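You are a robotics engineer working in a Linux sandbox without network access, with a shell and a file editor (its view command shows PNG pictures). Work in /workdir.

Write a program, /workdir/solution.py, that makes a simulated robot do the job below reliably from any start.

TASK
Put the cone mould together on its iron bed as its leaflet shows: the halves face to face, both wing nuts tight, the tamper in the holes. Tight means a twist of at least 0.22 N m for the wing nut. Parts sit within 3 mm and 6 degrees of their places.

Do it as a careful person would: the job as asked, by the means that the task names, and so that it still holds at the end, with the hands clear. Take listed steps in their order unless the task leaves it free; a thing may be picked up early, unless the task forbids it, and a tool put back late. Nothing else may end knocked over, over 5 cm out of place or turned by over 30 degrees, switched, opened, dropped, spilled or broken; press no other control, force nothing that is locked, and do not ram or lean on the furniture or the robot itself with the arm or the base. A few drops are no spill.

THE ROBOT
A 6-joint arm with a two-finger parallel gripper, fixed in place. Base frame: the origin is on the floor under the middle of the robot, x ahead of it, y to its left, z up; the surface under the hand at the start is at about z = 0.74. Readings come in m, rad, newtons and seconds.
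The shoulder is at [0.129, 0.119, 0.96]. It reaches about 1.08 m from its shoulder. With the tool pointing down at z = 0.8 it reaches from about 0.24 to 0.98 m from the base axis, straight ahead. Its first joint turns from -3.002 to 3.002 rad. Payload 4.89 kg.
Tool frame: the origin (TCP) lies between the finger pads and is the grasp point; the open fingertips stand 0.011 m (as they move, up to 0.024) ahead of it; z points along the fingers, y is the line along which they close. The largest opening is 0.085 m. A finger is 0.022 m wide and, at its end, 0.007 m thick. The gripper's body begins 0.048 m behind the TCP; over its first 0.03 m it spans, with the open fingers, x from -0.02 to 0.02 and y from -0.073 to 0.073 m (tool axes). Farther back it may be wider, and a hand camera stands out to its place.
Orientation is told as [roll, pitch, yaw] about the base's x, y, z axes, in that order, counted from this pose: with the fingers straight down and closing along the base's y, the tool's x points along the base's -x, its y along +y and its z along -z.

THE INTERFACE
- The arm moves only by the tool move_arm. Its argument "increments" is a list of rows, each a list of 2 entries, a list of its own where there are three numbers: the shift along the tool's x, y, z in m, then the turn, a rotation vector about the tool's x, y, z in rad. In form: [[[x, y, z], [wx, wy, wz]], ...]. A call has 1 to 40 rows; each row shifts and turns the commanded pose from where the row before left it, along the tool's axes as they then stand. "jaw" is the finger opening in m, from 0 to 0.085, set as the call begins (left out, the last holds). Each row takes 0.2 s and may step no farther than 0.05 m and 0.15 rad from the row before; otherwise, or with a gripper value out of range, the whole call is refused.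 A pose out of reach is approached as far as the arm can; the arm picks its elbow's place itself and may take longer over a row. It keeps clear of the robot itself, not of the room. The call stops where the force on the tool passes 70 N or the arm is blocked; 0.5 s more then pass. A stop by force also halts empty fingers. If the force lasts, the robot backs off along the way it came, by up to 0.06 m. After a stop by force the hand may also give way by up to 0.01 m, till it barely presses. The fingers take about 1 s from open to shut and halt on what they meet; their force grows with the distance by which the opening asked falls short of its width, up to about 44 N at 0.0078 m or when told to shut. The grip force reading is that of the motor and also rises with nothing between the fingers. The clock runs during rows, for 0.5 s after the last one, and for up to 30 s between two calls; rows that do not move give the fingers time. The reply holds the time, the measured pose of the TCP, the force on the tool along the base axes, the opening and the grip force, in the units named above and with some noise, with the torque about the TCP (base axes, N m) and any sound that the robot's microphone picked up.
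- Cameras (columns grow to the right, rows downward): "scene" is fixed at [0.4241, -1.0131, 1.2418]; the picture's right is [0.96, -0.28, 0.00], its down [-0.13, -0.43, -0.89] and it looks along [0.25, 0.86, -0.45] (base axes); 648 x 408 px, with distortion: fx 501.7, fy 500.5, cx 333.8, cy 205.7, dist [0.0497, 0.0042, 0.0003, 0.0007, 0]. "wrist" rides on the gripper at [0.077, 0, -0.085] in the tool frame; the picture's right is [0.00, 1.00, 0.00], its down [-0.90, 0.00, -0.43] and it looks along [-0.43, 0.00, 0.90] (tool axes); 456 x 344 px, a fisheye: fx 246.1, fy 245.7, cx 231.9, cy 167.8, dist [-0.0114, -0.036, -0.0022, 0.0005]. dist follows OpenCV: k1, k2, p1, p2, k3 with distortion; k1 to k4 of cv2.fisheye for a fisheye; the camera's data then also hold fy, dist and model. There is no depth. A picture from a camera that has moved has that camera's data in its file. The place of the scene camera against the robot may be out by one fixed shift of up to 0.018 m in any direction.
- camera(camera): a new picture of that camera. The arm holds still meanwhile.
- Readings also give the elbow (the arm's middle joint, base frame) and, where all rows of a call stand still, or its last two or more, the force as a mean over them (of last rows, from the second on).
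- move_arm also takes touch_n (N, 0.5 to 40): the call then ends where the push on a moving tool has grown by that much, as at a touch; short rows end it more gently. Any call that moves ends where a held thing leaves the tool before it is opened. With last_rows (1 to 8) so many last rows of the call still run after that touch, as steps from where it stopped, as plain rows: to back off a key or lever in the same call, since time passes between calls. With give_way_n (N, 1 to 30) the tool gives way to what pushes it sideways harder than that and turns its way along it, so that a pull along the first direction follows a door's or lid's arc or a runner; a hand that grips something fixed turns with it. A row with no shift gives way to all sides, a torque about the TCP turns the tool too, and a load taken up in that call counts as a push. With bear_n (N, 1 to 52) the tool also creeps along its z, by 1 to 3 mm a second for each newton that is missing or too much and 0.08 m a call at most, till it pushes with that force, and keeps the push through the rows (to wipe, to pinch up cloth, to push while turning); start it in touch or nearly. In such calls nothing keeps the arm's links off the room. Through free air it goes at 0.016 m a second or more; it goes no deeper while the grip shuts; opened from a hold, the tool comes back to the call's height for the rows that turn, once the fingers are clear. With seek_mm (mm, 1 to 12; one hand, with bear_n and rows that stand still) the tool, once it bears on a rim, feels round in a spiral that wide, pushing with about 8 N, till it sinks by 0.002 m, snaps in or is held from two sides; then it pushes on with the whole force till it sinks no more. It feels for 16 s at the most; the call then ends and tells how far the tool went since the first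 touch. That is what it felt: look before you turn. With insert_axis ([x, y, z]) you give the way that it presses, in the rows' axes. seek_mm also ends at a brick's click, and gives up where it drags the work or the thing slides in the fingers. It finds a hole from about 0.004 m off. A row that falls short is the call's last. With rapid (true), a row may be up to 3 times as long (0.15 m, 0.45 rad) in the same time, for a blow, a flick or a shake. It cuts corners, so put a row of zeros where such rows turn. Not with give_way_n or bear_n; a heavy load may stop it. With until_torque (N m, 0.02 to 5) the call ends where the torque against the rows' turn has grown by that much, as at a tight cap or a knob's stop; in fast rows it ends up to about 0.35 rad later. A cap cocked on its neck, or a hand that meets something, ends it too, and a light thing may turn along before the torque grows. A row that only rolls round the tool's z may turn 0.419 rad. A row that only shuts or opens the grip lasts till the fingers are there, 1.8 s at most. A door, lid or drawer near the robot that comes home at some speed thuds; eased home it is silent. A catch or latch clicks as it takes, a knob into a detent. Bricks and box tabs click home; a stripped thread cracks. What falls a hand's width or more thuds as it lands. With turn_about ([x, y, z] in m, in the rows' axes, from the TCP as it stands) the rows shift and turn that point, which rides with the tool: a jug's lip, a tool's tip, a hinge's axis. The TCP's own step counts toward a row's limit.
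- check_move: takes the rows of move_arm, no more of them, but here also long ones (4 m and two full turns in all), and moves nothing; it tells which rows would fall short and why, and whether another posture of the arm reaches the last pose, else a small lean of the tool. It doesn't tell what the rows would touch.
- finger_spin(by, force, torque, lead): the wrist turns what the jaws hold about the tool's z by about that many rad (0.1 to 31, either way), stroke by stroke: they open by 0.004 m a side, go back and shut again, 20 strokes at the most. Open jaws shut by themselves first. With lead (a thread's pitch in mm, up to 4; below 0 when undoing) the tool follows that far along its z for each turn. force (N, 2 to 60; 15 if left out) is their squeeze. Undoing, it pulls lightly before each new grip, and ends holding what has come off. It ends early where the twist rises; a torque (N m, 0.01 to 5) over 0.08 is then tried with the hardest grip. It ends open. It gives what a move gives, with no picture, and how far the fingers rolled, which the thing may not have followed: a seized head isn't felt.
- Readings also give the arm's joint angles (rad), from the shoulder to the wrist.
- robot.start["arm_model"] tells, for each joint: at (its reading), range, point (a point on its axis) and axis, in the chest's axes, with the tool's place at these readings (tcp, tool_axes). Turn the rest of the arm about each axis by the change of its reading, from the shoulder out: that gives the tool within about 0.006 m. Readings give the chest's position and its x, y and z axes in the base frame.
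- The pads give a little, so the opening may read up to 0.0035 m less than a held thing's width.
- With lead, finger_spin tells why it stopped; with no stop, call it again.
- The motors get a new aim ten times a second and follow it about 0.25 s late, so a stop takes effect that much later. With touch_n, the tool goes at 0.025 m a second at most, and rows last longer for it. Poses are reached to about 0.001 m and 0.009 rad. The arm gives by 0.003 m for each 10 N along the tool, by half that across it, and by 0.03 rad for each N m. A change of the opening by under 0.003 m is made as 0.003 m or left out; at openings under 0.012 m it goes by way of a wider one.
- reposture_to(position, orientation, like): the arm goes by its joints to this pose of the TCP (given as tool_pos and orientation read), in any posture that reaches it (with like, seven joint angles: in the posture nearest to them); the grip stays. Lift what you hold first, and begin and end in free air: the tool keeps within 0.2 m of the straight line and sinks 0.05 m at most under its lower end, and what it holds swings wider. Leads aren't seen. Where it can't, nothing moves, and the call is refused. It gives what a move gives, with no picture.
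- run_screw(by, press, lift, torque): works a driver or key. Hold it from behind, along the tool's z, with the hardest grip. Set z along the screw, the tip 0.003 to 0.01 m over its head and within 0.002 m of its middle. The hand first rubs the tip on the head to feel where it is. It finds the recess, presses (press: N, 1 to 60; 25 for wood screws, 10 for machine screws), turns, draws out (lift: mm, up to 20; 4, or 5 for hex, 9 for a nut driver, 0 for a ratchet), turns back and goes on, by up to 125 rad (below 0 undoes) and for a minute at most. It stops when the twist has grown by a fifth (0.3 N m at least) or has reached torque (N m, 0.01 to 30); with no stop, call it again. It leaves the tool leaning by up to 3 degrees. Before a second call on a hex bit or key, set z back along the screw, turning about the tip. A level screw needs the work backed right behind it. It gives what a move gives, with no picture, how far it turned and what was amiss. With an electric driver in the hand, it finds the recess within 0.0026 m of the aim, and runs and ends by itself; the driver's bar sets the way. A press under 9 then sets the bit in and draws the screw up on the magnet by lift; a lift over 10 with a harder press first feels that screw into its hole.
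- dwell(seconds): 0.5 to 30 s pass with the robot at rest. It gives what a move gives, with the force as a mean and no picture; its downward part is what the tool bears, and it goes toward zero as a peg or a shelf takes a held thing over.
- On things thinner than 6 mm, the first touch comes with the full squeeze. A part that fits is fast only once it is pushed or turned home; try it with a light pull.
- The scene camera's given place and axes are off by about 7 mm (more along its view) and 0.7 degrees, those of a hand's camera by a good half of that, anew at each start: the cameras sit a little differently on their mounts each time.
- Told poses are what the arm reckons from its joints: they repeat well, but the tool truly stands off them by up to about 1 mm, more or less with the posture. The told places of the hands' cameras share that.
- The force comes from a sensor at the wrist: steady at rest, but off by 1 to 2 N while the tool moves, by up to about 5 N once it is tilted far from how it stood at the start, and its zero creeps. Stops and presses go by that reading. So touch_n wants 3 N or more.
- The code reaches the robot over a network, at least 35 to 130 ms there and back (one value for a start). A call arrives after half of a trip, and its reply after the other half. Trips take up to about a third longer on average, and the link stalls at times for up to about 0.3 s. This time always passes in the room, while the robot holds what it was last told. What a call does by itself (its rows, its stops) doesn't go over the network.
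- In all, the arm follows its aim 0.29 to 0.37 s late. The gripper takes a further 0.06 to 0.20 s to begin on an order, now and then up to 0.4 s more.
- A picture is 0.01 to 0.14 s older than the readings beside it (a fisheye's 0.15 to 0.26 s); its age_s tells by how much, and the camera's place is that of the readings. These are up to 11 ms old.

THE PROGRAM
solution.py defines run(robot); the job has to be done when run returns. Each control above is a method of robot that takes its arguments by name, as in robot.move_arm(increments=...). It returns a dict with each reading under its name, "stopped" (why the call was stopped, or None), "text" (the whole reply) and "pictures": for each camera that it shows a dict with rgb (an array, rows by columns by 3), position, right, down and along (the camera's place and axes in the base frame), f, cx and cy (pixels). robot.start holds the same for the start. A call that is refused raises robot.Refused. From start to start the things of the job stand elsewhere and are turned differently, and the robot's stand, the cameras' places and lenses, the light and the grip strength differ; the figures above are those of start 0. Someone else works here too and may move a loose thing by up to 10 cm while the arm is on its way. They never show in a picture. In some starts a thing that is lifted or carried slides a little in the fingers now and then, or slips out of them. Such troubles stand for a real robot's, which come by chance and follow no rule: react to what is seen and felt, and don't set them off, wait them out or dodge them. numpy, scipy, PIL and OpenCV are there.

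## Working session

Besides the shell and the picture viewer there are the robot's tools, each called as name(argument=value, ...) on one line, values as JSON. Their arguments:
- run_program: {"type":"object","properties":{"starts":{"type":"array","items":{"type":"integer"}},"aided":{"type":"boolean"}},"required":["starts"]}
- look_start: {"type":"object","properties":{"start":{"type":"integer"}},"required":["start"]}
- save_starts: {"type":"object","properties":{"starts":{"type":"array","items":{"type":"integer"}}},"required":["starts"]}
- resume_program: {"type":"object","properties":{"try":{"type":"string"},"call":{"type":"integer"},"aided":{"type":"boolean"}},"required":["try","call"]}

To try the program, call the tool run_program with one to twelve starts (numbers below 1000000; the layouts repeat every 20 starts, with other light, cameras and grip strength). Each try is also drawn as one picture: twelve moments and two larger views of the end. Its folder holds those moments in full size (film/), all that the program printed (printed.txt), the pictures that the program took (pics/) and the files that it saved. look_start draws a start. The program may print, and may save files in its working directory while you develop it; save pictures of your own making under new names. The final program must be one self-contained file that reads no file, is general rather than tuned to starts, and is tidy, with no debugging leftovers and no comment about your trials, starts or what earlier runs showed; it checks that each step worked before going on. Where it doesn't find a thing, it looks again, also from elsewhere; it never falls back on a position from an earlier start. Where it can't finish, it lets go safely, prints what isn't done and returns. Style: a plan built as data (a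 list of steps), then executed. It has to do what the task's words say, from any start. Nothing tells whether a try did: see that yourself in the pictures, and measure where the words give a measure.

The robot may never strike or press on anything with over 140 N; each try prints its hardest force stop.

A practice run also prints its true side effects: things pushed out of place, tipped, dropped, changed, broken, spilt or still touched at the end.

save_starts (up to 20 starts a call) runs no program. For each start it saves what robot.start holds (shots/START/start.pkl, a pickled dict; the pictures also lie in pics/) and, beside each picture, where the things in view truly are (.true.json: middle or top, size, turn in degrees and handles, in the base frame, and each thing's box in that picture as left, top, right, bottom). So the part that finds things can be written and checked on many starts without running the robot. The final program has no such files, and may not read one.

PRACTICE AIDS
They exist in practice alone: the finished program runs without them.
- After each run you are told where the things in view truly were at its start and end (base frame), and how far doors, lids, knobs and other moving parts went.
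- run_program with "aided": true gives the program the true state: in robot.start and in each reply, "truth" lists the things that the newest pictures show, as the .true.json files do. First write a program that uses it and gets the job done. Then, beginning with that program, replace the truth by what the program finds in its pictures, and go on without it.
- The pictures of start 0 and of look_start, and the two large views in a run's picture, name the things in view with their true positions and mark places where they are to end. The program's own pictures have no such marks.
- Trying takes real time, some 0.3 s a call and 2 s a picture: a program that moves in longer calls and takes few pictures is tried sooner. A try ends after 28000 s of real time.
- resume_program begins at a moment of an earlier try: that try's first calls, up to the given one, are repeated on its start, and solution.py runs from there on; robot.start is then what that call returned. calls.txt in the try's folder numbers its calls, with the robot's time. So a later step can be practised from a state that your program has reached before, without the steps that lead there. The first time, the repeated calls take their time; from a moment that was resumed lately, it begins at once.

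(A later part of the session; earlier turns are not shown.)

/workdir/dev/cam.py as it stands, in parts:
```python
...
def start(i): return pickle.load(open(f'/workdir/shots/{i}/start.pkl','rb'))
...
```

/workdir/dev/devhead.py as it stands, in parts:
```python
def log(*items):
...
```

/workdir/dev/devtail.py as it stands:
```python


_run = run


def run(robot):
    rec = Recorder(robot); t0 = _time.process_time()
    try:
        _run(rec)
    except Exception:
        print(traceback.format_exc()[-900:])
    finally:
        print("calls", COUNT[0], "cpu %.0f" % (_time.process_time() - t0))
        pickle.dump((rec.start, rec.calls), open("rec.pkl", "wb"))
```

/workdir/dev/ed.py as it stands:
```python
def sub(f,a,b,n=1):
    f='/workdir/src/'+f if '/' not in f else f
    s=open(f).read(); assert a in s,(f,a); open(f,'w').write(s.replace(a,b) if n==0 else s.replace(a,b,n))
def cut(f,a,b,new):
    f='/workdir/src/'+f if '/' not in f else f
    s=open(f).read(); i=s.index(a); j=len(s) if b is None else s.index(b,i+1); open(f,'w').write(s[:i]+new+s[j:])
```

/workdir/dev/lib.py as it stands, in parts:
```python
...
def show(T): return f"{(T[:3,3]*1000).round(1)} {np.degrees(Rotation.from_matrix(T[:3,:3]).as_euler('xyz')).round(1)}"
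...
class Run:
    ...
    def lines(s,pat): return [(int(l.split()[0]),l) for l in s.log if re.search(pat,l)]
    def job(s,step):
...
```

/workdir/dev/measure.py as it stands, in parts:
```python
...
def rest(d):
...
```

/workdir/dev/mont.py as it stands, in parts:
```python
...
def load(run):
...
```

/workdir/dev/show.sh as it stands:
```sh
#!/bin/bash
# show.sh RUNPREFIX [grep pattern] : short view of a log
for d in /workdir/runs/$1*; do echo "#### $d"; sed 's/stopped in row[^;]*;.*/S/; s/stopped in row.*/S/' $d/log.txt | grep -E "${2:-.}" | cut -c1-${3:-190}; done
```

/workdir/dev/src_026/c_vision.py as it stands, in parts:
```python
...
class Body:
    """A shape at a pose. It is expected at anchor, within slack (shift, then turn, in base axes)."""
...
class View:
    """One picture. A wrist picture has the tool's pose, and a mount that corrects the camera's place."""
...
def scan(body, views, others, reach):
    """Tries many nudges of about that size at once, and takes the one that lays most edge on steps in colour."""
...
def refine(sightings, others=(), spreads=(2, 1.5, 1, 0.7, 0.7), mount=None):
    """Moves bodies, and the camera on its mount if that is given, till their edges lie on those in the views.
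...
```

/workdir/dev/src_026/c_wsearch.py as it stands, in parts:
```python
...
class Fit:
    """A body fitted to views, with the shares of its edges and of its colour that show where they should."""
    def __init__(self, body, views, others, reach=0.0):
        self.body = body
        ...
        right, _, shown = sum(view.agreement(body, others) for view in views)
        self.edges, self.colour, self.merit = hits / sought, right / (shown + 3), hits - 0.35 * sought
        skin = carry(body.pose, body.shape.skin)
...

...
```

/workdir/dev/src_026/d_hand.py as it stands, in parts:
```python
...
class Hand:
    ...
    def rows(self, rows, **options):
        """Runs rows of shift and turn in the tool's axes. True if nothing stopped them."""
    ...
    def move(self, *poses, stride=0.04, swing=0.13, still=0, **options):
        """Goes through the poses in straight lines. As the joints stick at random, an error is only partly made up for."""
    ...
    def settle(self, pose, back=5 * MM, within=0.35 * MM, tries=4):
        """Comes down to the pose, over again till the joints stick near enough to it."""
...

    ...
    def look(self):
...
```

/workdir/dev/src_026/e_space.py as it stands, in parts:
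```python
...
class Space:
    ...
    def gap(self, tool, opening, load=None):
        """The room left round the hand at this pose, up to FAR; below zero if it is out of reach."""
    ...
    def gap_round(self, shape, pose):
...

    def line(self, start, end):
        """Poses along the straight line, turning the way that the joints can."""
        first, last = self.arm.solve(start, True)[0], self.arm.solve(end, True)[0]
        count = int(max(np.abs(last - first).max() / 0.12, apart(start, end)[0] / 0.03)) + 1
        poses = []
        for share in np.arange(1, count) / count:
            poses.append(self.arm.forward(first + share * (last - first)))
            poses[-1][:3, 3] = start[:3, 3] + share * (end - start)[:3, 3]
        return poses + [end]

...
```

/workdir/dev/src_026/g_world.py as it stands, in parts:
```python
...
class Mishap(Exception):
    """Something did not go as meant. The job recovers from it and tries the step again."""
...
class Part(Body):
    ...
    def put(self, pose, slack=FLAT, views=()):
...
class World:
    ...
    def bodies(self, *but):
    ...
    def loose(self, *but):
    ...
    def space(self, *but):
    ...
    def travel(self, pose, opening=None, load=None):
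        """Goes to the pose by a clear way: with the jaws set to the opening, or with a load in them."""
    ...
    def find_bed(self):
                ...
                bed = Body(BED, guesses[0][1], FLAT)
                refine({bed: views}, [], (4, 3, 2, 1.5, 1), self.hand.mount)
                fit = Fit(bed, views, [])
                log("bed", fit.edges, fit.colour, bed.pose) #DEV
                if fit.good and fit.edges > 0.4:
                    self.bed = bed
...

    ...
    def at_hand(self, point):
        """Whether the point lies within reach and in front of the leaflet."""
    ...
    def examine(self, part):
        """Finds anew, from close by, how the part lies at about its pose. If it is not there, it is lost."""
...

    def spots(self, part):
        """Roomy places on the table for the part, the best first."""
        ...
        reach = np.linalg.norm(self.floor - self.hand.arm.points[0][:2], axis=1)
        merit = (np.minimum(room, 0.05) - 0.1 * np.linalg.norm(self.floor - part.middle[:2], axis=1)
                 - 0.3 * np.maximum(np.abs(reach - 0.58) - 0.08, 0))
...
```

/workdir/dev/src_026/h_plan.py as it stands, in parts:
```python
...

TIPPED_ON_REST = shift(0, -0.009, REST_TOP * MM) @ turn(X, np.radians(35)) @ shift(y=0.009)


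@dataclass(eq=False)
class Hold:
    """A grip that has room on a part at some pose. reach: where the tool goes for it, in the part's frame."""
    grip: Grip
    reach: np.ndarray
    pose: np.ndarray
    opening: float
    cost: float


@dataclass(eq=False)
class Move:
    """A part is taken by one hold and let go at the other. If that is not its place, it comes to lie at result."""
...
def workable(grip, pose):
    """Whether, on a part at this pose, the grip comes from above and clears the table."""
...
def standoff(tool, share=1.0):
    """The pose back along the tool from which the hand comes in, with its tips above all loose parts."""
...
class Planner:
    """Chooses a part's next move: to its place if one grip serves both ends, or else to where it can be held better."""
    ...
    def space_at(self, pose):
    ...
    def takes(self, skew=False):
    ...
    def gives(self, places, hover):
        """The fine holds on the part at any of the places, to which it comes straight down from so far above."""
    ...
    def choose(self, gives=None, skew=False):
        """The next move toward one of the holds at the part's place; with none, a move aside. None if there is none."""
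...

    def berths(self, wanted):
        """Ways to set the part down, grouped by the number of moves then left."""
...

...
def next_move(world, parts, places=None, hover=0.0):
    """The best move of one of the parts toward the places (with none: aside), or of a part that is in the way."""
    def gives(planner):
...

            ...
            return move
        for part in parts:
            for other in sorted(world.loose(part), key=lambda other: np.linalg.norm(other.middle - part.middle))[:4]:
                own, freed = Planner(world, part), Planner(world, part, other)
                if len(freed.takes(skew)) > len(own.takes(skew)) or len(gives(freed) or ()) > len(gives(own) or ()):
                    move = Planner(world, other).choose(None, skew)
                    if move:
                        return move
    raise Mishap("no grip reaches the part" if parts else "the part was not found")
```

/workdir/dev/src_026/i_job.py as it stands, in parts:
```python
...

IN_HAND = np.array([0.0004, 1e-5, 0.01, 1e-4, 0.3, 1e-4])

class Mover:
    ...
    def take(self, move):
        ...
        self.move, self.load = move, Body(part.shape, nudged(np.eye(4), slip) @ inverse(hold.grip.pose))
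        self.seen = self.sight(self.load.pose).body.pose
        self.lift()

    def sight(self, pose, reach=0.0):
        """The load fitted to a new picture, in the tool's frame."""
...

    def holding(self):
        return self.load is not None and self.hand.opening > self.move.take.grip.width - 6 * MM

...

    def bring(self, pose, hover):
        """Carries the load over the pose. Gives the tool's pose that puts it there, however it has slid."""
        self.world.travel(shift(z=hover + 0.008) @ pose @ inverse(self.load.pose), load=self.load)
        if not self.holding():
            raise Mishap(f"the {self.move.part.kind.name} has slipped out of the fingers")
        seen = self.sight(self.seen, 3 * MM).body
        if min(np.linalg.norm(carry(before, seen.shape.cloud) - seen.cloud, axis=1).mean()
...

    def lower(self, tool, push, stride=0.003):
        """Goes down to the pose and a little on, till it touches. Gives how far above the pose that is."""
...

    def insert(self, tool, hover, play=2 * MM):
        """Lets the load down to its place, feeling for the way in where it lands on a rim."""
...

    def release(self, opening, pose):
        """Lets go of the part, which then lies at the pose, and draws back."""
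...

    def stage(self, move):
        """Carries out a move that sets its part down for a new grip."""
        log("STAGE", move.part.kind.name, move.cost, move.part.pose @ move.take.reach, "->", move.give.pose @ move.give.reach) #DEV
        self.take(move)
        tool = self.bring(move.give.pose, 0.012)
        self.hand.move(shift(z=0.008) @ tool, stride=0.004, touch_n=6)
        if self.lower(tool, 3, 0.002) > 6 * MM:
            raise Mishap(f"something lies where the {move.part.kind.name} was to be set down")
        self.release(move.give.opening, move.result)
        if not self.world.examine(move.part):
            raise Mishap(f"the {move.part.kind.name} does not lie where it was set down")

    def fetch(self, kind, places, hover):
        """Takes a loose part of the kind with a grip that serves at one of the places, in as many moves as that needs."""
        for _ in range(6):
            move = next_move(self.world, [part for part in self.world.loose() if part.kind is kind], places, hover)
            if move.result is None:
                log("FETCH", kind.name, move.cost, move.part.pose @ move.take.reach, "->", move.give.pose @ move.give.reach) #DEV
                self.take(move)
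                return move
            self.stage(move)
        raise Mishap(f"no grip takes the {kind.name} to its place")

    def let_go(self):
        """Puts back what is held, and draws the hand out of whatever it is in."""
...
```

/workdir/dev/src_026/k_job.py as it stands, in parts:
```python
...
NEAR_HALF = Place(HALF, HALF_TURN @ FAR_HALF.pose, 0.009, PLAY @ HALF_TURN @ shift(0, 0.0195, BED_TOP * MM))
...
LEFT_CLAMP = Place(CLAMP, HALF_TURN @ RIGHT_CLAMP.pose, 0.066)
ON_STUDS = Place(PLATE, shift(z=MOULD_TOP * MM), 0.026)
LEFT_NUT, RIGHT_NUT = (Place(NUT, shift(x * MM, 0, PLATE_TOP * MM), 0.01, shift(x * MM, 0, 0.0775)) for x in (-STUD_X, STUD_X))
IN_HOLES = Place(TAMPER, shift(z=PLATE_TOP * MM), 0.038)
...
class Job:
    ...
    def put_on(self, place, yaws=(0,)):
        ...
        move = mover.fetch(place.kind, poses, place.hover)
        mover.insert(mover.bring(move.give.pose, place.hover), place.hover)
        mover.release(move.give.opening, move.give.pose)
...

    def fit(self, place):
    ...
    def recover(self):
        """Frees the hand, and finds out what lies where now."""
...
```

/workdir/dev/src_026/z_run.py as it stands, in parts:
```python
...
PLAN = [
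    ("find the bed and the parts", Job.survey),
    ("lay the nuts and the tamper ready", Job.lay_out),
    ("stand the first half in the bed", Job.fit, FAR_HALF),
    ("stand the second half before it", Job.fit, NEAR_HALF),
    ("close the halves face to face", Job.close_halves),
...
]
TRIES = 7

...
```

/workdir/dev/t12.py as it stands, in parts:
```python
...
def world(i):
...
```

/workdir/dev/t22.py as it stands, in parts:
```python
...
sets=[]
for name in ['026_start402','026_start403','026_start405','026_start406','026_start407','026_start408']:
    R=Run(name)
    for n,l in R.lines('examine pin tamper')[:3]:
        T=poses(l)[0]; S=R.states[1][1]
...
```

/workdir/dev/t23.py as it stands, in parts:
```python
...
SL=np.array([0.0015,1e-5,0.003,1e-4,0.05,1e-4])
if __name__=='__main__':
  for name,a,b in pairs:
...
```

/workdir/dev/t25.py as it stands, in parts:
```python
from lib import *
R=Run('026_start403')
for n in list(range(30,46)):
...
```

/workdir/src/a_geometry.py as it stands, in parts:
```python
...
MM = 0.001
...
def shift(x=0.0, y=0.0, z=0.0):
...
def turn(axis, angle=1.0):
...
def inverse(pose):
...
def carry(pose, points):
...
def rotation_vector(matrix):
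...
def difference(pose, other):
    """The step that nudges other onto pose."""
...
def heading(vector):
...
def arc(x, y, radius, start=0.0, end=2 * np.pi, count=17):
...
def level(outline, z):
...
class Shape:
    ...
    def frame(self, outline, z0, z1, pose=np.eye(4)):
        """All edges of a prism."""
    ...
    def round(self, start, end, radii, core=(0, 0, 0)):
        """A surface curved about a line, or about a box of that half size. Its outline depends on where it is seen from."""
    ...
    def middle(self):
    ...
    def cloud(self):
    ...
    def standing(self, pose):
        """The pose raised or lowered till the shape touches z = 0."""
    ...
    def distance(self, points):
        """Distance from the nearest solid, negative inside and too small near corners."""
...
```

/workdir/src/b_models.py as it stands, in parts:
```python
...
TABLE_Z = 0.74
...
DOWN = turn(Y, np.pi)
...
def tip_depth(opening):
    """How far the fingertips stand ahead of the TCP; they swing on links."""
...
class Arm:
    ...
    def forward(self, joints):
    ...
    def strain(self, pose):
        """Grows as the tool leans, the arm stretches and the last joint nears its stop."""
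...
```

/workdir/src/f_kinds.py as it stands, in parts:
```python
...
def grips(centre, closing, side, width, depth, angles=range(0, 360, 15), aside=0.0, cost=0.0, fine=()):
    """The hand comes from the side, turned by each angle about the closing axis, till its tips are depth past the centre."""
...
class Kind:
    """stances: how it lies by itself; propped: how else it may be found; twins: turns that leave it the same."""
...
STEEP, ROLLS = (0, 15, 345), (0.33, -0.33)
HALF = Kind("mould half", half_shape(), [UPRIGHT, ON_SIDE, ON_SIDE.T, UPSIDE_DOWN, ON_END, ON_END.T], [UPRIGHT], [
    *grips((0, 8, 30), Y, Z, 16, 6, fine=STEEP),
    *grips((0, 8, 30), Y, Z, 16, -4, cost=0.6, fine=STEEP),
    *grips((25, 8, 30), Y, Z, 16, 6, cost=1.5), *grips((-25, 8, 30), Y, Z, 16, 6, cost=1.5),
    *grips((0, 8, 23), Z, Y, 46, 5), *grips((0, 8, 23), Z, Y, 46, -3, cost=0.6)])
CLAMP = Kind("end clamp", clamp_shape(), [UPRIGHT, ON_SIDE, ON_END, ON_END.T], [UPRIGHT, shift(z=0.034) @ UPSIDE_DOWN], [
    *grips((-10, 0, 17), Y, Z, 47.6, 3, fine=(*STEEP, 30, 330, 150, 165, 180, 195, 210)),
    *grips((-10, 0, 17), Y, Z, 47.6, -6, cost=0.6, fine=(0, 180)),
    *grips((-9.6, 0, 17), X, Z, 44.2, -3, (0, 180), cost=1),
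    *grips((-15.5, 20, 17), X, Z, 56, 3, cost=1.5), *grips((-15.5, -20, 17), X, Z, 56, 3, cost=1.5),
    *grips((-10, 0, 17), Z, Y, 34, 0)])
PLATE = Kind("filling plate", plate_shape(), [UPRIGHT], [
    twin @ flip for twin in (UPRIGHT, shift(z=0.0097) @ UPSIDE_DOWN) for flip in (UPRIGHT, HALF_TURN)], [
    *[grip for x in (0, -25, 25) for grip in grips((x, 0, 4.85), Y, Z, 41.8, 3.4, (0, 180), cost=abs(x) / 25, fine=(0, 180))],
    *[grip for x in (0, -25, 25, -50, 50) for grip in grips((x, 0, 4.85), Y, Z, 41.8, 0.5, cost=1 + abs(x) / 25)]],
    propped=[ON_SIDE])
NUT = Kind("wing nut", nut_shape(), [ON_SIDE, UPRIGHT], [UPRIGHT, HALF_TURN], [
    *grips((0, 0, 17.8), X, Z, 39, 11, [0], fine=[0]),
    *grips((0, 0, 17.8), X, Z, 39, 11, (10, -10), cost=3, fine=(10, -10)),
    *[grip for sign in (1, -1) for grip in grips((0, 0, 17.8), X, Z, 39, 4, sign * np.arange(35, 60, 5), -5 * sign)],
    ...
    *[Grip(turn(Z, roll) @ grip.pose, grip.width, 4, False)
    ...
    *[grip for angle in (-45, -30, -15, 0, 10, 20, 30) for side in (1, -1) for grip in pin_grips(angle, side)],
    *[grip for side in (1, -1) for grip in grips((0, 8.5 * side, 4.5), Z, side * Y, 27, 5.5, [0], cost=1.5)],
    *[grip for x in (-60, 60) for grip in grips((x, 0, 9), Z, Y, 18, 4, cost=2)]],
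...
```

View /workdir/v/a.png

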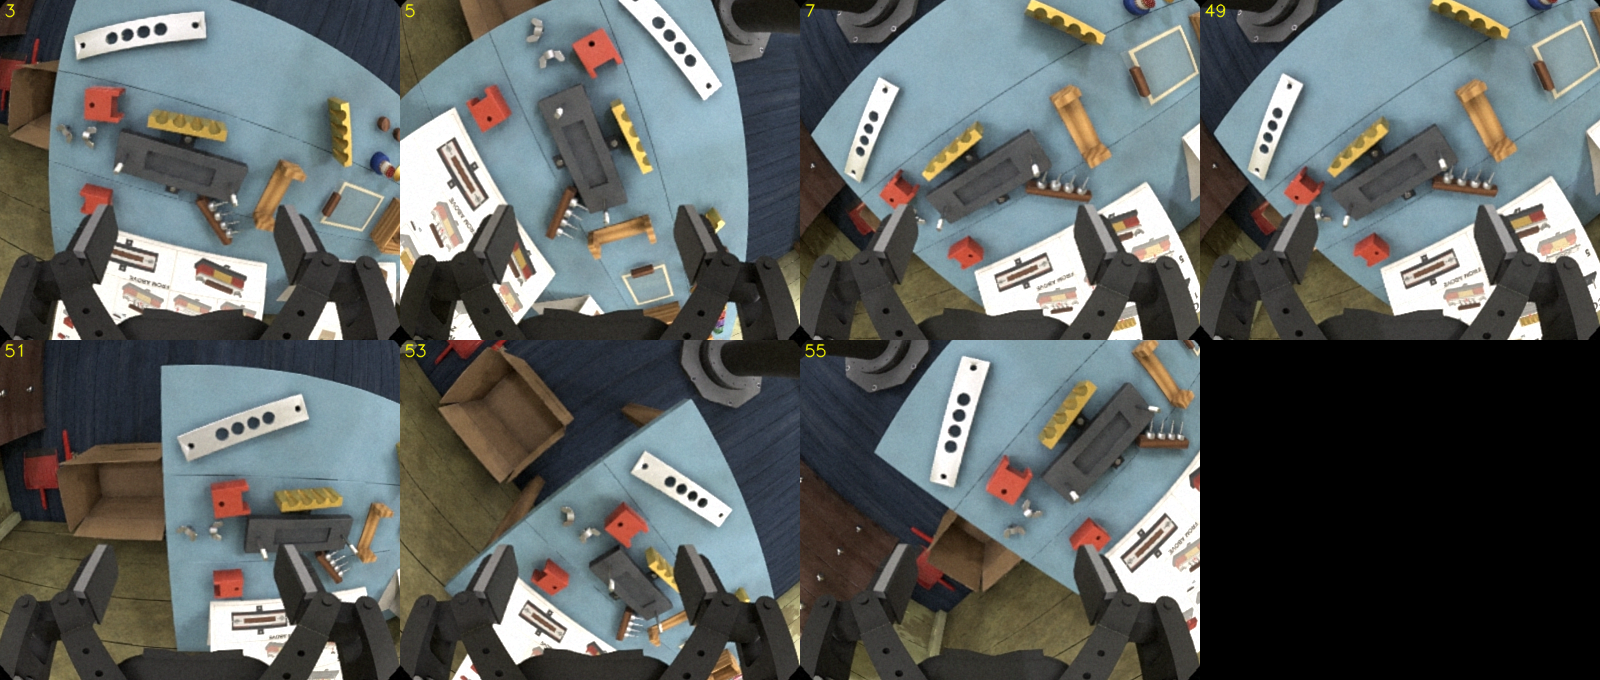

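```bash
cd /workdir/dev; export OPENBLAS_NUM_THREADS=1; python - <<'EOF'
import sys; sys.path.insert(0,'.')
from ed import *
sub('g_world.py','''                refine({bed: views}, [], (4, 3, 2, 1.5, 1), self.hand.mount)
''','''                scan(bed, views, [], 8 * MM)
                refine({bed: views}, [], (4, 4, 3, 3, 2, 2, 1.5, 1), self.hand.mount)
''')
sub('g_world.py','if fit.good and fit.edges > 0.4:','if fit.good and fit.edges > 0.35:')
sub('e_space.py','''        """Poses along the straight line, turning the way that the joints can."""
''','''        """Poses along an even sweep round the robot, turning the way that the joints can."""
''')
sub('e_space.py','''        poses = []
        for share in np.arange(1, count) / count:
            poses.append(self.arm.forward(first + share * (last - first)))
            poses[-1][:3, 3] = start[:3, 3] + share * (end - start)[:3, 3]
''','''        here, there = (pose[:3, 3] - self.arm.points[0] for pose in (start, end))
        pan, poses = heading(there) - heading(here), []
        for share in np.arange(1, count) / count:
            between = (1 - share) * here + share * carry(turn(Z, -pan), there)
            poses.append(self.arm.forward(first + share * (last - first)))
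            poses[-1][:3, 3] = self.arm.points[0] + carry(turn(Z, share * pan), between)
''')
sub('c_wsearch.py','right / (shown + 3)','(right + 2) / (shown + 3)')
sub('i_job.py','IN_HAND = np.array([0.0004, 1e-5, 0.01, 1e-4, 0.3, 1e-4])','IN_HAND = np.array([0.0003, 1e-5, 0.0003, 1e-4, 0.03, 1e-4])')
sub('i_job.py','self.seen = self.sight(self.load.pose).body.pose','self.seen = self.sight([self.load.pose])[0].body.pose')
cut('i_job.py','    def sight(self','    def holding(self','''    def sight(self, poses):
        """The load fitted to a new picture from each of the poses, in the tool's frame."""
        view = self.hand.look()
        view = View(view.picture, np.eye(4), view.opening, view.mount)
        return [Fit(Body(self.load.shape, pose, IN_HAND), [view], []) for pose in poses]

    def watch(self):
        """Checks that the load is still in the fingers, and notes how far it has slid down between them."""
        if not self.holding():
            raise Mishap(f"the {self.move.part.kind.name} has slipped out of the fingers")
        slides = [shift(*-length * tool[2, :3] * [1, 0, 1]) for tool in (self.origin, self.hand.pose)
                  for length in np.arange(2.5, 11, 1.5) * MM]
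        firm, *slid = self.sight([self.seen] + [slide @ self.seen for slide in slides])
        best = max(slid, key=lambda fit: fit.edges)
        log("watch", firm.edges, best.edges, "SLID" * int(best.edges > max(0.3, 1.15 * firm.edges)), best.body.pose @ inverse(self.seen)) #DEV
        if best.edges > max(0.3, 1.15 * firm.edges):
            self.load.pose, self.seen = best.body.pose @ inverse(self.seen) @ self.load.pose, best.body.pose

    def tool_for(self, pose):
        return pose @ inverse(self.load.pose)

''')
cut('i_job.py','    def bring(self','    def lower(self','''    def bring(self, pose, hover):
        """Carries the load to a little more than hover above the pose."""
        self.world.travel(shift(z=hover + 0.008) @ self.tool_for(pose), load=self.load)
        self.watch()

''')
cut('i_job.py','    def insert(self','    def release(self','''    def insert(self, pose, hover):
        """Lets the load down to its place, feeling for the way in where it lands on a rim."""
        hand, before = self.hand, hover
        self.bring(pose, hover)
        hand.settle(shift(z=hover) @ self.tool_for(pose))
        log("settled", difference(hand.pose, shift(z=hover) @ self.tool_for(pose)) * 1000) #DEV
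        for _ in range(7):
            height = self.lower(self.tool_for(pose), 6)
            if height > SEATED:
                self.watch()
            if (hand.pose @ self.load.pose - pose)[2, 3] < SEATED:
                return
            if height > before - MM:
                hand.rows([np.zeros(6)], bear_n=8, seek_mm=3, insert_axis=(-hand.pose[2, :3]).tolist())
                log("sought", difference(hand.pose, self.tool_for(pose)) * 1000) #DEV
                pose = shift(*(hand.pose - self.tool_for(pose))[:2, 3]) @ pose
            before = min(height, (hand.pose @ self.load.pose - pose)[2, 3])
        raise Mishap(f"the {self.move.part.kind.name} does not go down to its place")

''')
sub('i_job.py','IN_HAND = ','SEATED = 2.5 * MM\nIN_HAND = ')
sub('i_job.py','''        tool = self.bring(move.give.pose, 0.012)
''','''        self.bring(move.give.pose, 0.012)
        tool = self.tool_for(move.give.pose)
''')
sub('i_job.py','if self.lower(tool, 3, 0.002) > 6 * MM:','if self.lower(tool, 3, 0.002) > 8 * MM:')
sub('k_job.py','mover.insert(mover.bring(move.give.pose, place.hover), place.hover)','mover.insert(move.give.pose, place.hover)')
EOF
cat > t26.py <<'EOF'
from lib import *
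R=Run('026_start407'); job=R.job(13); W=job.world
part=[p for p in W.parts if p.kind is TAMPER][0]
part.put(poses(R.lines('examine pin tamper')[-1][1])[0]); print(show(part.pose), show(W.rest.pose), show(inverse(W.rest.pose)@part.pose))
P=Planner(W,part); print('takes',len(P.takes()),len(P.takes(True)))
sp=P.space_at(part.pose)
for g in TAMPER.grips:
    if workable(g,part.pose):
        tool=part.pose@g.pose; print(show(tool),g.width,'%.1f'%(1000*sp.gap(tool,g.width+.007)),[round(1000*sp.gap(standoff(tool,s),g.width+.007),1) for s in (.2,.5,1)])
print(show(W.leaflets[0].pose), show(inverse(W.leaflets[0].pose)@part.pose))
EOF
python t26.py
```

```text
[315.5 850.4 757.7] [ 180.     0.  -139.7] [343.  824.1 740. ] [-0.  -0.  45.1] [-0.8 38.1 17.7] [-180.    -0.   175.2]
takes 0 0
[304.4 863.5 793.7] [-180.   -45.   -49.7] 0.0282 -1000.0 [-1000.0, -1000.0, -1000.0]
[304.4 863.5 793.7] [180.   45.  130.3] 0.0282 -1000.0 [-1000.0, -1000.0, -1000.0]
[303.3 864.8 795.4] [-180.   -45.   -49.7] 0.0282 -1000.0 [-1000.0, -1000.0, -1000.0]
[303.3 864.8 795.4] [180.   45.  130.3] 0.0282 -1000.0 [-1000.0, -1000.0, -1000.0]
[326.6 837.3 793.7] [180.  -45.  130.3] 0.0282 -4.5 [np.float64(-4.5), np.float64(-3.8), np.float64(-3.8)]
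[326.6 837.3 793.7] [-180.    45.   -49.7] 0.0282 -11.1 [np.float64(-11.3), np.float64(-11.0), np.float64(-4.6)]
[327.7 836.  795.4] [180.  -45.  130.3] 0.0282 -4.5 [np.float64(-4.5), np.float64(-3.8), np.float64(-3.6)]
[327.7 836.  795.4] [-180.    45.   -49.7] 0.0282 -10.1 [np.float64(-11.6), np.float64(-9.9), np.float64(-3.3)]
[590.5 831.1 740. ] [ -0.  -0. -39.] [-226.  -157.9   17.7] [ 180.     0.  -100.7]
```

```bash
cd /workdir/dev; export OPENBLAS_NUM_THREADS=1; python - <<'EOF'
import sys; sys.path.insert(0,'.')
from ed import *
sub('f_kinds.py','''    *[grip for side in (1, -1) for grip in grips((0, 8.5 * side, 4.5)''','''    *grips((0, 0, -14), X, -Z, 28.2, 3, (*STEEP, 30, 330), cost=1),
    *[grip for x in (-37.5, -12.5, 12.5, 37.5) for depth in (13, -1)
      for grip in grips((x, 0, 0), Y, -Z, 18, depth, [0], cost=1 + abs(x) / 25 + (depth < 0))],
    *[grip for side in (1, -1) for grip in grips((0, 8.5 * side, 4.5)''')
sub('g_world.py','''        merit = (np.minimum(room, 0.05) - 0.1''','''        merit = (np.minimum(room, 0.05) + 0.3 * np.minimum(self.floor_room, 0.13) - 0.1''')
sub('z_run.py','TRIES = 7','TRIES = 12')
EOF
cat > t27.py <<'EOF'
# planner stress test: a part lands anywhere near the bed
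from lib import *
import time
def log(*a): pass
import lib; lib.log=log
kind={'t':TAMPER,'n':NUT,'h':HALF,'c':CLAMP,'p':PLATE}[sys.argv[1]]; N=int(sys.argv[2]); seed0=int(sys.argv[3]) if len(sys.argv)>3 else 0
step,place={'t':(13,IN_HOLES),'n':(11,RIGHT_NUT),'h':(3,NEAR_HALF),'c':(7,LEFT_CLAMP),'p':(9,ON_STUDS)}[sys.argv[1]]
runs=[Run(n) for n in ['024_start1','024_start4','026_start402','026_start403','026_start405','026_start406','026_start407','026_start408']]
for R in runs: R.calls=None
def case(seed):
    rnd=np.random.default_rng(seed); R=runs[seed%len(runs)]; W=R.job(step).world
    part=[p for p in W.loose() if p.kind is kind][0]; sp=W.space(part); tree=cKDTree(W.floor)
    stances=kind.stances+[s for s in kind.propped if kind is NUT]
    if kind is NUT: stances.append(kind.shape.standing(turn(X,np.radians(120.5))))
    if kind is HALF: stances=stances[:4]
    while True:
        k=rnd.integers(len(stances)); T=turn(Z,rnd.uniform(0,6.3))@stances[k]@kind.twins[rnd.integers(len(kind.twins))]
        p=carry(W.bed.pose,[rnd.uniform(-.24,.19),rnd.uniform(-.2,.1),0]); T=shift(*(p-carry(T,kind.shape.middle))[:2],TABLE_Z)@T
        g=sp.gap_round(kind.shape,T); c=carry(T,kind.shape.cloud)
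        if 0<g<(0.012 if seed%2 else 1) and W.floor_room[tree.query(c[:,:2])[1]].min()>0 and W.at_hand(p): break
    part.put(T); return W,part,k,g
if __name__=='__main__':
  bad=0;ms=[]
  for seed in range(seed0,seed0+N):
    W,part,k,g=case(seed); T0=inverse(W.bed.pose)@part.pose; t=time.process_time()
    for p in W.loose(part):
        if p.kind is kind: p.kind=Kind(p.kind.name,p.shape,p.kind.stances,p.kind.twins,p.kind.grips)
    places=[W.bed.pose@(place.pose if place.entry is None else place.entry)@turn(Z,y) for y in (np.arange(6)*np.pi/6 if kind is NUT else (0,))]
    trail=[]
    try:
        for _ in range(7):
            m=next_move(W,[part],places,place.hover); trail.append(('' if m.part is part else 'o')+('P' if m.take is None else 's' if m.take.reach is not m.take.grip.pose else '')+'%.0f'%m.cost)
            if m.result is None: break
            m.part.put(m.result)
        else: raise Mishap('loop')
        ms.append(len(trail))
        if len(sys.argv)>4: print(seed,k,trail)
    except Mishap as e:
        bad+=1; print('FAIL',seed,'stance',k,'gap %.1f'%(g*1000),show(T0),'reach %.2f'%np.linalg.norm((part.middle-W.hand.arm.points[0])[:2]),trail,e,'%.0fs'%(time.process_time()-t),flush=True)
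  print(kind.name,'bad',bad,'of',N,'moves',np.bincount(ms))
EOF
(timeout 560 python t27.py t 80 > /tmp/a1.txt 2>&1 &); timeout 560 python t27.py n 80 > /tmp/a2.txt 2>&1; sleep 5; cat /tmp/a1.txt /tmp/a2.txt
```

```text
FAIL 1 stance 0 gap 3.8 [-30.5  95.4   9. ] [-90.   -0.  -33.9] reach 1.01 [] no grip reaches the part 4s
FAIL 17 stance 0 gap 8.9 [-90.1  95.9   9. ] [90.   0.  -3.9] reach 1.02 [] no grip reaches the part 3s
FAIL 33 stance 1 gap 0.0 [-157.2   93.4   18. ] [-180.     0.   140.8] reach 1.04 [] no grip reaches the part 2s
FAIL 1 stance 2 gap 3.5 [-182.2   92.4    7.8] [ -90.    18.9 -152. ] reach 1.04 [] no grip reaches the part 11s
FAIL 3 stance 3 gap 0.0 [-154.1   -2.7    7.8] [ -90.   -18.9 -158.7] reach 0.80 ['o15', 'o15', 'o15', 'o15', 'o15', 'o15', 'o15'] loop 46s
FAIL 7 stance 2 gap 1.8 [-21.2  63.    7.8] [ 90.  -18.9   2.8] reach 0.88 [] no grip reaches the part 22s
FAIL 9 stance 0 gap 0.3 [-89.5 -16.3   7.9] [ -90.    -0.  -102.7] reach 0.91 [] no grip reaches the part 22s
FAIL 15 stance 3 gap 0.1 [90.7 60.2  7.8] [90.  18.9 37.3] reach 0.85 [] no grip reaches the part 22s
FAIL 20 stance 1 gap 12.6 [-197.4   95.9   -0. ] [-0.   0.  70.9] reach 1.01 [] no grip reaches the part 14s
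FAIL 23 stance 0 gap 0.2 [36.9 26.1  7.9] [-90.    0.  111.7] reach 0.84 [] no grip reaches the part 27s
FAIL 25 stance 4 gap 4.4 [-200.    74.4   12.5] [ 120.5   -0.  -119.6] reach 1.04 [] no grip reaches the part 11s
```

```bash
cd /workdir/dev; export OPENBLAS_NUM_THREADS=1; python - <<'EOF'
import sys; sys.path.insert(0,'.')
from ed import *
sub('h_plan.py','''@dataclass(eq=False)
class Berth:''','''@dataclass(eq=False)
class Drag:
    """The shut fingertips press on a part with the tool at this pose, and draw it along the way to result."""
    part: Part
    tool: np.ndarray
    way: np.ndarray
    cost: float
    result: np.ndarray


@dataclass(eq=False)
class Berth:''')
sub('h_plan.py','''    def berths(self, wanted):''','''    def drags(self):
        """Ways to draw the part into the open, and nearer if it lies far out."""
        part, arm, space = self.part, self.space.arm, self.space_at(self.part.pose, False)
        crest = part.cloud[part.cloud[:, 2] > part.cloud[:, 2].max() - 3 * MM]
        spot = shift(*crest[np.linalg.norm(crest - part.middle, axis=1).argmin()][:2], crest[:, 2].max())
        for way in level(arc(0, 0, 0.05)[1:], 0):
            gaps = [space.gap_round(part.shape, shift(*share * way) @ part.pose) for share in (0, 0.1, 0.25, 0.5, 0.75, 1)]
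            if min(gaps) > min(gaps[0], 3 * MM) - MM and self.world.room_at(part.middle + way) > part.shape.radius:
                far = max(0.0, np.linalg.norm((part.middle + way - arm.points[0])[:2]) - 0.8)
                leans = [turn(Z, heading(way) + side) @ turn(Y, lean) for side in (0, 1.6, -1.6, 3.14) for lean in (0.3, 0.6)]
                for lean, yaw, aside in itertools.product([np.eye(4), *leans], np.arange(8) * np.pi / 4, (0, 0.1)):
                    tool = shift(*aside * way) @ spot @ turn(rotation_vector(lean)[:2] @ [X, Y]) @ turn(Z, yaw) @ DOWN @ shift(z=-tip_depth(0))
                    if all(space.gap(pose, 0) > 1.5 * MM for pose in (tool, standoff(tool), shift(*way / 2) @ tool, shift(*way) @ tool)):
                        yield Drag(part, tool, way, arm.strain(tool) + 50 * (far - gaps[-1]), shift(*way) @ part.pose)
                        break

    def berths(self, wanted):''')
EOF
echo
```

```text
(no output)
```

```bash
cd /workdir/dev; export OPENBLAS_NUM_THREADS=1; python - <<'EOF'
import sys; sys.path.insert(0,'.')
from ed import *
cut('h_plan.py','    def drags(self):','    def berths(self, wanted):','''    def drags(self):
        """Ways to draw the part into the open, and nearer if it lies far out."""
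        part, arm, space = self.part, self.space.arm, self.space
        crest = part.cloud[part.cloud[:, 2] > part.cloud[:, 2].max() - 3 * MM]
        spot = [*crest[np.linalg.norm(crest - part.middle, axis=1).argmin()][:2], crest[:, 2].max()]
        tools = [shift(*spot + aside) @ turn(lean) @ turn(Z, heading(facing)) @ DOWN @ shift(z=-tip_depth(0))
                 for aside in (0 * Z, *4 * MM * COMPASS[::4]) for lean in (0 * Z, *0.3 * COMPASS[::2], *0.6 * COMPASS[::2])
                 for facing in COMPASS[::2]]
        clear = (tool for tool in sorted(tools, key=arm.strain) if min(space.gap(tool, 0), space.gap(standoff(tool), 0)) > 1.5 * MM)
        tools = list(itertools.islice(clear, 12))
        for way in 0.05 * COMPASS:
            gaps = [space.gap_round(part.shape, shift(*share * way) @ part.pose) for share in (0, 0.1, 0.25, 0.5, 0.75, 1)]
            far = max(0.0, np.linalg.norm((part.middle + way - arm.points[0])[:2]) - 0.8)
            if min(gaps) > min(gaps[0], 3 * MM) - MM and self.world.room_at(part.middle + way) > 0.02:
                yield from (Drag(part, tool, way, arm.strain(tool) + 50 * (far - gaps[-1]), shift(*way) @ part.pose)
                            for tool in tools if all(space.gap(shift(*share * way) @ tool, 0) > 1.5 * MM for share in (0.3, 0.6, 1)))

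''')
sub('h_plan.py','TIPPED_ON_REST = ','COMPASS = level(arc(0, 0, 1)[1:], 0)\nTIPPED_ON_REST = ')
sub('h_plan.py','''        for part in parts:
            for other in sorted(world.loose(part), key=lambda other: np.linalg.norm(other.middle - part.middle))[:4]:
''','''        for part in parts:
            others = [other for other in world.loose(part) if other.kind is not TAMPER or other.middle[2] < TABLE_Z + 0.04]
            for other in sorted(others, key=lambda other: np.linalg.norm(other.middle - part.middle))[:4]:
''')
sub('h_plan.py','''                    move = Planner(world, other).choose(None, skew)
                    if move:
                        return move
''','''                    move = Planner(world, other).choose(None, skew)
                    if move:
                        return move
    for drag in cheapest(drag for planner in planners if gives(planner) != [] for drag in planner.drags()):
        return drag
''')
sub('g_world.py','''    def spots(self, part):''','''    def room_at(self, point):
        return self.floor_room[np.linalg.norm(self.floor - point[:2], axis=1).argmin()]

    def spots(self, part):''')
sub('i_job.py','''    def stage(self, move):
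        """Carries out a move that sets its part down for a new grip."""
        log(''','''    def stage(self, move):
        """Carries out a move that leaves its part lying better, and looks how it lies then."""
        if isinstance(move, Drag):
            self.drag(move)
        else:
            self.set_down(move)
        if not self.world.examine(move.part):
            raise Mishap(f"the {move.part.kind.name} does not lie where it was left")

    def drag(self, drag):
        hand = self.hand
        log("DRAG", drag.part.kind.name, drag.cost, drag.tool, drag.way * 1000) #DEV
        self.world.travel(standoff(drag.tool), 0)
        drag.part.lost = True
        if hand.move(drag.tool @ shift(z=0.005), stride=0.003, touch_n=4):
            raise Mishap(f"the {drag.part.kind.name} is not where it was")
        hand.rows([np.zeros(6)] * 3, bear_n=12)
        hand.move(shift(*drag.way) @ hand.pose, stride=0.004, bear_n=12)
        log("dragged", difference(hand.pose, drag.tool) * 1000, hand.force) #DEV
        hand.move(standoff(hand.pose), stride=0.01, still=1)
        drag.part.put(drag.result)

    def set_down(self, move):
        log(''')
sub('i_job.py','''        self.release(move.give.opening, move.result)
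        if not self.world.examine(move.part):
            raise Mishap(f"the {move.part.kind.name} does not lie where it was set down")
''','''        self.release(move.give.opening, move.result)
''')
sub('/workdir/dev/t27.py',"('P' if m.take is None else","('D' if isinstance(m,Drag) else")
sub('/workdir/dev/t27.py',"and W.at_hand(p): break","and W.at_hand(p) and np.linalg.norm((p-W.hand.arm.points[0])[:2])<1.0 and all(b.shape.distance(carry(inverse(b.pose),c)).min()>0 for b in W.bodies(part)): break")
EOF
cat > x14.py <<'EOF'


def drag_test(job):
    W = job.world
    for kind in (NUT, TAMPER, CLAMP, PLATE, HALF):
        part = [p for p in W.loose() if p.kind is kind][0]
        drags = cheapest(Planner(W, part).drags())
        if not drags:
            log("none", kind.name); continue
        before = part.pose
        try:
            job.mover.stage(drags[0])
            log("RESULT", kind.name, (part.middle - carry(before, part.shape.middle)) * 1000, before, part.pose)
        except Mishap as e:
            log("MISHAP", e); job.recover()


PLAN[1:] = [("test", drag_test), PLAN[-1]]
EOF
cd ..; RUN=026_start406 STEP=1 bash dev/build.sh dev/x14.py
```

```text
call 25
```

resume_program(try="026_start406", call=25)

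```text
start 406: the program ran to its end; ended at 183 s after 56 calls; force stops 0; side effects: none; picture: runs/027_start406/film.png
truly, at the start (base frame, m): mould half middle [0.226, 0.706, 0.763], turned 139.0 degrees; end clamp middle [0.552, 0.571, 0.757], turned -45.0 degrees; mould half middle [0.188, 0.829, 0.763], turned 61.0 degrees; end clamp middle [0.366, 0.631, 0.757], turned 14.0 degrees; filling plate middle [0.346, 0.511, 0.745], turned -42.0 degrees; pin tamper middle [0.4, 0.917, 0.749], turned 110.0 degrees; wing nut middle [0.173, 0.671, 0.748], turned -60.0 degrees; wing nut middle [0.464, 0.567, 0.748], turned -170.0 degrees
truly, at the end (base frame, m): mould half middle [0.183, 0.724, 0.763], turned 140.0 degrees; end clamp middle [0.552, 0.571, 0.757], turned -45.0 degrees; mould half middle [0.188, 0.829, 0.763], turned 61.0 degrees; end clamp middle [0.333, 0.666, 0.757], turned 14.0 degrees; filling plate middle [0.312, 0.545, 0.745], turned -42.0 degrees; pin tamper middle [0.421, 0.872, 0.749], turned 110.0 degrees; wing nut middle [0.171, 0.674, 0.748], turned -61.0 degrees; wing nut middle [0.464, 0.567, 0.748], turned -170.0 degrees; mould leaflet middle [0.638, 0.933, 0.873], turned -41.0 degrees
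The mould is put together.
calls 81 cpu 21
```

```bash
cd /workdir; bash dev/show.sh 027 "." 220
```

```text
#### /workdir/runs/027_start406
25 == 1 test t 40.70
25 DRAG wing nut -1.50 (174.0 670.7 782.2|-180.0 0.0 -157.5) [-35.36 35.36 0.00]
29 dragged [-32.89 34.09 -17.70 -2.93 -3.38 -1.70] [3.80 -5.70 12.20]
36 examine wing nut 0.56 0.92 True (181.3 679.1 747.8|90.0 -18.9 -60.0) [33.01 -32.44 -1.86 -264.23 -177.30 4.43]
36 RESULT wing nut [-2.34 2.91 -2.05] (183.6 676.2 749.7|88.8 -0.7 -60.0) (181.3 679.1 747.8|90.0 -18.9 -60.0)
36 DRAG pin tamper 6.85 (391.2 905.7 780.7|167.7 12.1 -158.8) [19.13 -46.19 0.00]
40 dragged [19.58 -40.90 3.86 16.06 -1.82 1.26] [-3.00 8.20 16.20]
47 examine pin tamper 0.65 0.87 True (414.6 868.9 749.0|90.0 0.0 -70.2) [1.86 0.75 0.40 -0.00 0.00 -6.63]
47 RESULT pin tamper [21.00 -45.45 0.40] (393.6 914.3 748.6|90.0 0.0 -69.8) (414.6 868.9 749.0|90.0 0.0 -70.2)
47 DRAG end clamp -1.25 (369.5 628.7 798.2|-180.0 0.0 -157.5) [-35.36 35.36 0.00]
51 dragged [-32.98 35.04 0.08 -2.15 -5.23 5.29] [3.30 -4.30 12.50]
58 examine end clamp 0.77 0.96 True (349.1 668.8 740.0|0.0 -0.0 13.4) [2.15 -0.34 -0.00 0.00 0.00 -1.73]
58 RESULT end clamp [-33.21 35.04 -0.00] (382.3 633.8 740.0|0.0 -0.0 13.5) (349.1 668.8 740.0|0.0 -0.0 13.4)
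58 DRAG filling plate -1.50 (345.4 508.7 773.9|-180.0 0.0 -157.5) [-35.36 35.36 0.00]
62 dragged [-34.45 34.10 0.38 -0.33 -4.46 -3.70] [2.60 -1.90 11.20]
69 examine filling plate 0.83 0.98 True (312.8 544.0 740.0|0.0 0.0 -42.6) [1.42 -1.64 -0.00 0.00 0.00 0.11]
69 RESULT filling plate [-33.93 33.71 -0.00] (346.8 510.2 740.0|0.0 -0.0 -42.6) (312.8 544.0 740.0|0.0 0.0 -42.6)
69 DRAG mould half -1.05 (223.4 697.8 810.2|-180.0 0.0 -157.5) [-46.19 19.13 0.00]
73 dragged [-43.05 18.94 -0.12 -1.16 -10.23 3.28] [5.60 -2.60 12.30]
80 examine mould half 0.84 0.91 True (189.5 729.6 740.0|-0.0 -0.0 139.4) [3.41 -0.75 -0.00 0.00 -0.00 -0.96]
80 RESULT mould half [-42.79 18.39 -0.00] (232.3 711.2 740.0|-0.0 0.0 139.4) (189.5 729.6 740.0|-0.0 -0.0 139.4)
80 == 2 take the hand away t 172.60
```

```bash
cd /workdir; ls; ls src dev; wc -l src/*.py; cat dev/build.sh
```

```text
dev
pics
runs
shots
solution.py
src
start0
v
dev:
base.py
build.sh
cam.py
chart0.pkl
chart1.pkl
chart10.pkl
chart11.pkl
chart12.pkl
chart13.pkl
chart14.pkl
chart15.pkl
chart16.pkl
chart17.pkl
chart18.pkl
chart19.pkl
chart2.pkl
chart3.pkl
chart4.pkl
chart5.pkl
chart6.pkl
chart7.pkl
chart8.pkl
chart9.pkl
col.pkl
data.py
det.sh
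devhead.py
devtail.py
ed.py
fake.py
found0.pkl
found1.pkl
found10.pkl
found11.pkl
found12.pkl
found13.pkl
found14.pkl
found15.pkl
found16.pkl
found17.pkl
found18.pkl
found19.pkl
found2.pkl
found3.pkl
found4.pkl
found5.pkl
found6.pkl
found7.pkl
found8.pkl
found9.pkl
lib.py
measure.py
measure2.py
mont.py
mount0.pkl
par.sh
ref.pkl
ref0.pkl
ref1.pkl
sheet.py
show.sh
sights_026_start402.pkl
sights_026_start403.pkl
sights_026_start405.pkl
sights_026_start406.pkl
sights_026_start407.pkl
sights_026_start408.pkl
src_026
src_c4
state.py
t.py
t10.py
t11.py
t12.py
t13.py
t14.py
t15.py
t16.py
t17.py
t18.py
t19.py
t2.py
t20.py
t21.py
t22.py
t23.py
t24.py
t25.py
t26.py
t27.py
t3.py
t4.py
t5.py
t6.py
t7.py
t8.py
t9.py
tri.py
x1.py
x10.py
x11.py
x12.py
x13.py
x14.py
x2.py
x3.py
x4.py
x5.py
x6.py
x7.py
x8.py
x9.py
x_common.py
x_fetch.py
x_state.py

src:
a_geometry.py
b_models.py
c_vision.py
c_wsearch.py
d_hand.py
e_space.py
f_kinds.py
g_world.py
h_plan.py
i_job.py
j_nuts.py
k_job.py
z_run.py
   221 src/a_geometry.py
   225 src/b_models.py
   228 src/c_vision.py
   149 src/c_wsearch.py
    63 src/d_hand.py
    85 src/e_space.py
    83 src/f_kinds.py
   240 src/g_world.py
   215 src/h_plan.py
   163 src/i_job.py
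    95 src/j_nuts.py
   194 src/k_job.py
    47 src/z_run.py
  2008 total
#!/bin/bash
# build.sh [extra.py ...] : development build;  RUN=dir STEP=n resumes from a stored state
cd /workdir; cat src/[a-z]_*.py dev/devhead.py > solution.py
if [ -n "$RUN" ]; then python - <<EOP
import pickle,zlib,base64,glob
n,S=pickle.load(open(glob.glob('/workdir/runs/$RUN*/state$STEP.pkl')[0],'rb')); print('call',n)
open('/workdir/solution.py','a').write('\nFIRST[0]=$STEP; COUNT[0]=%d; STATE[0]=%r\n'%(n,base64.b85encode(zlib.compress(pickle.dumps(S)))))
EOP
fi
cat "$@" dev/devtail.py >> solution.py </dev/null; python -c "import solution"
```

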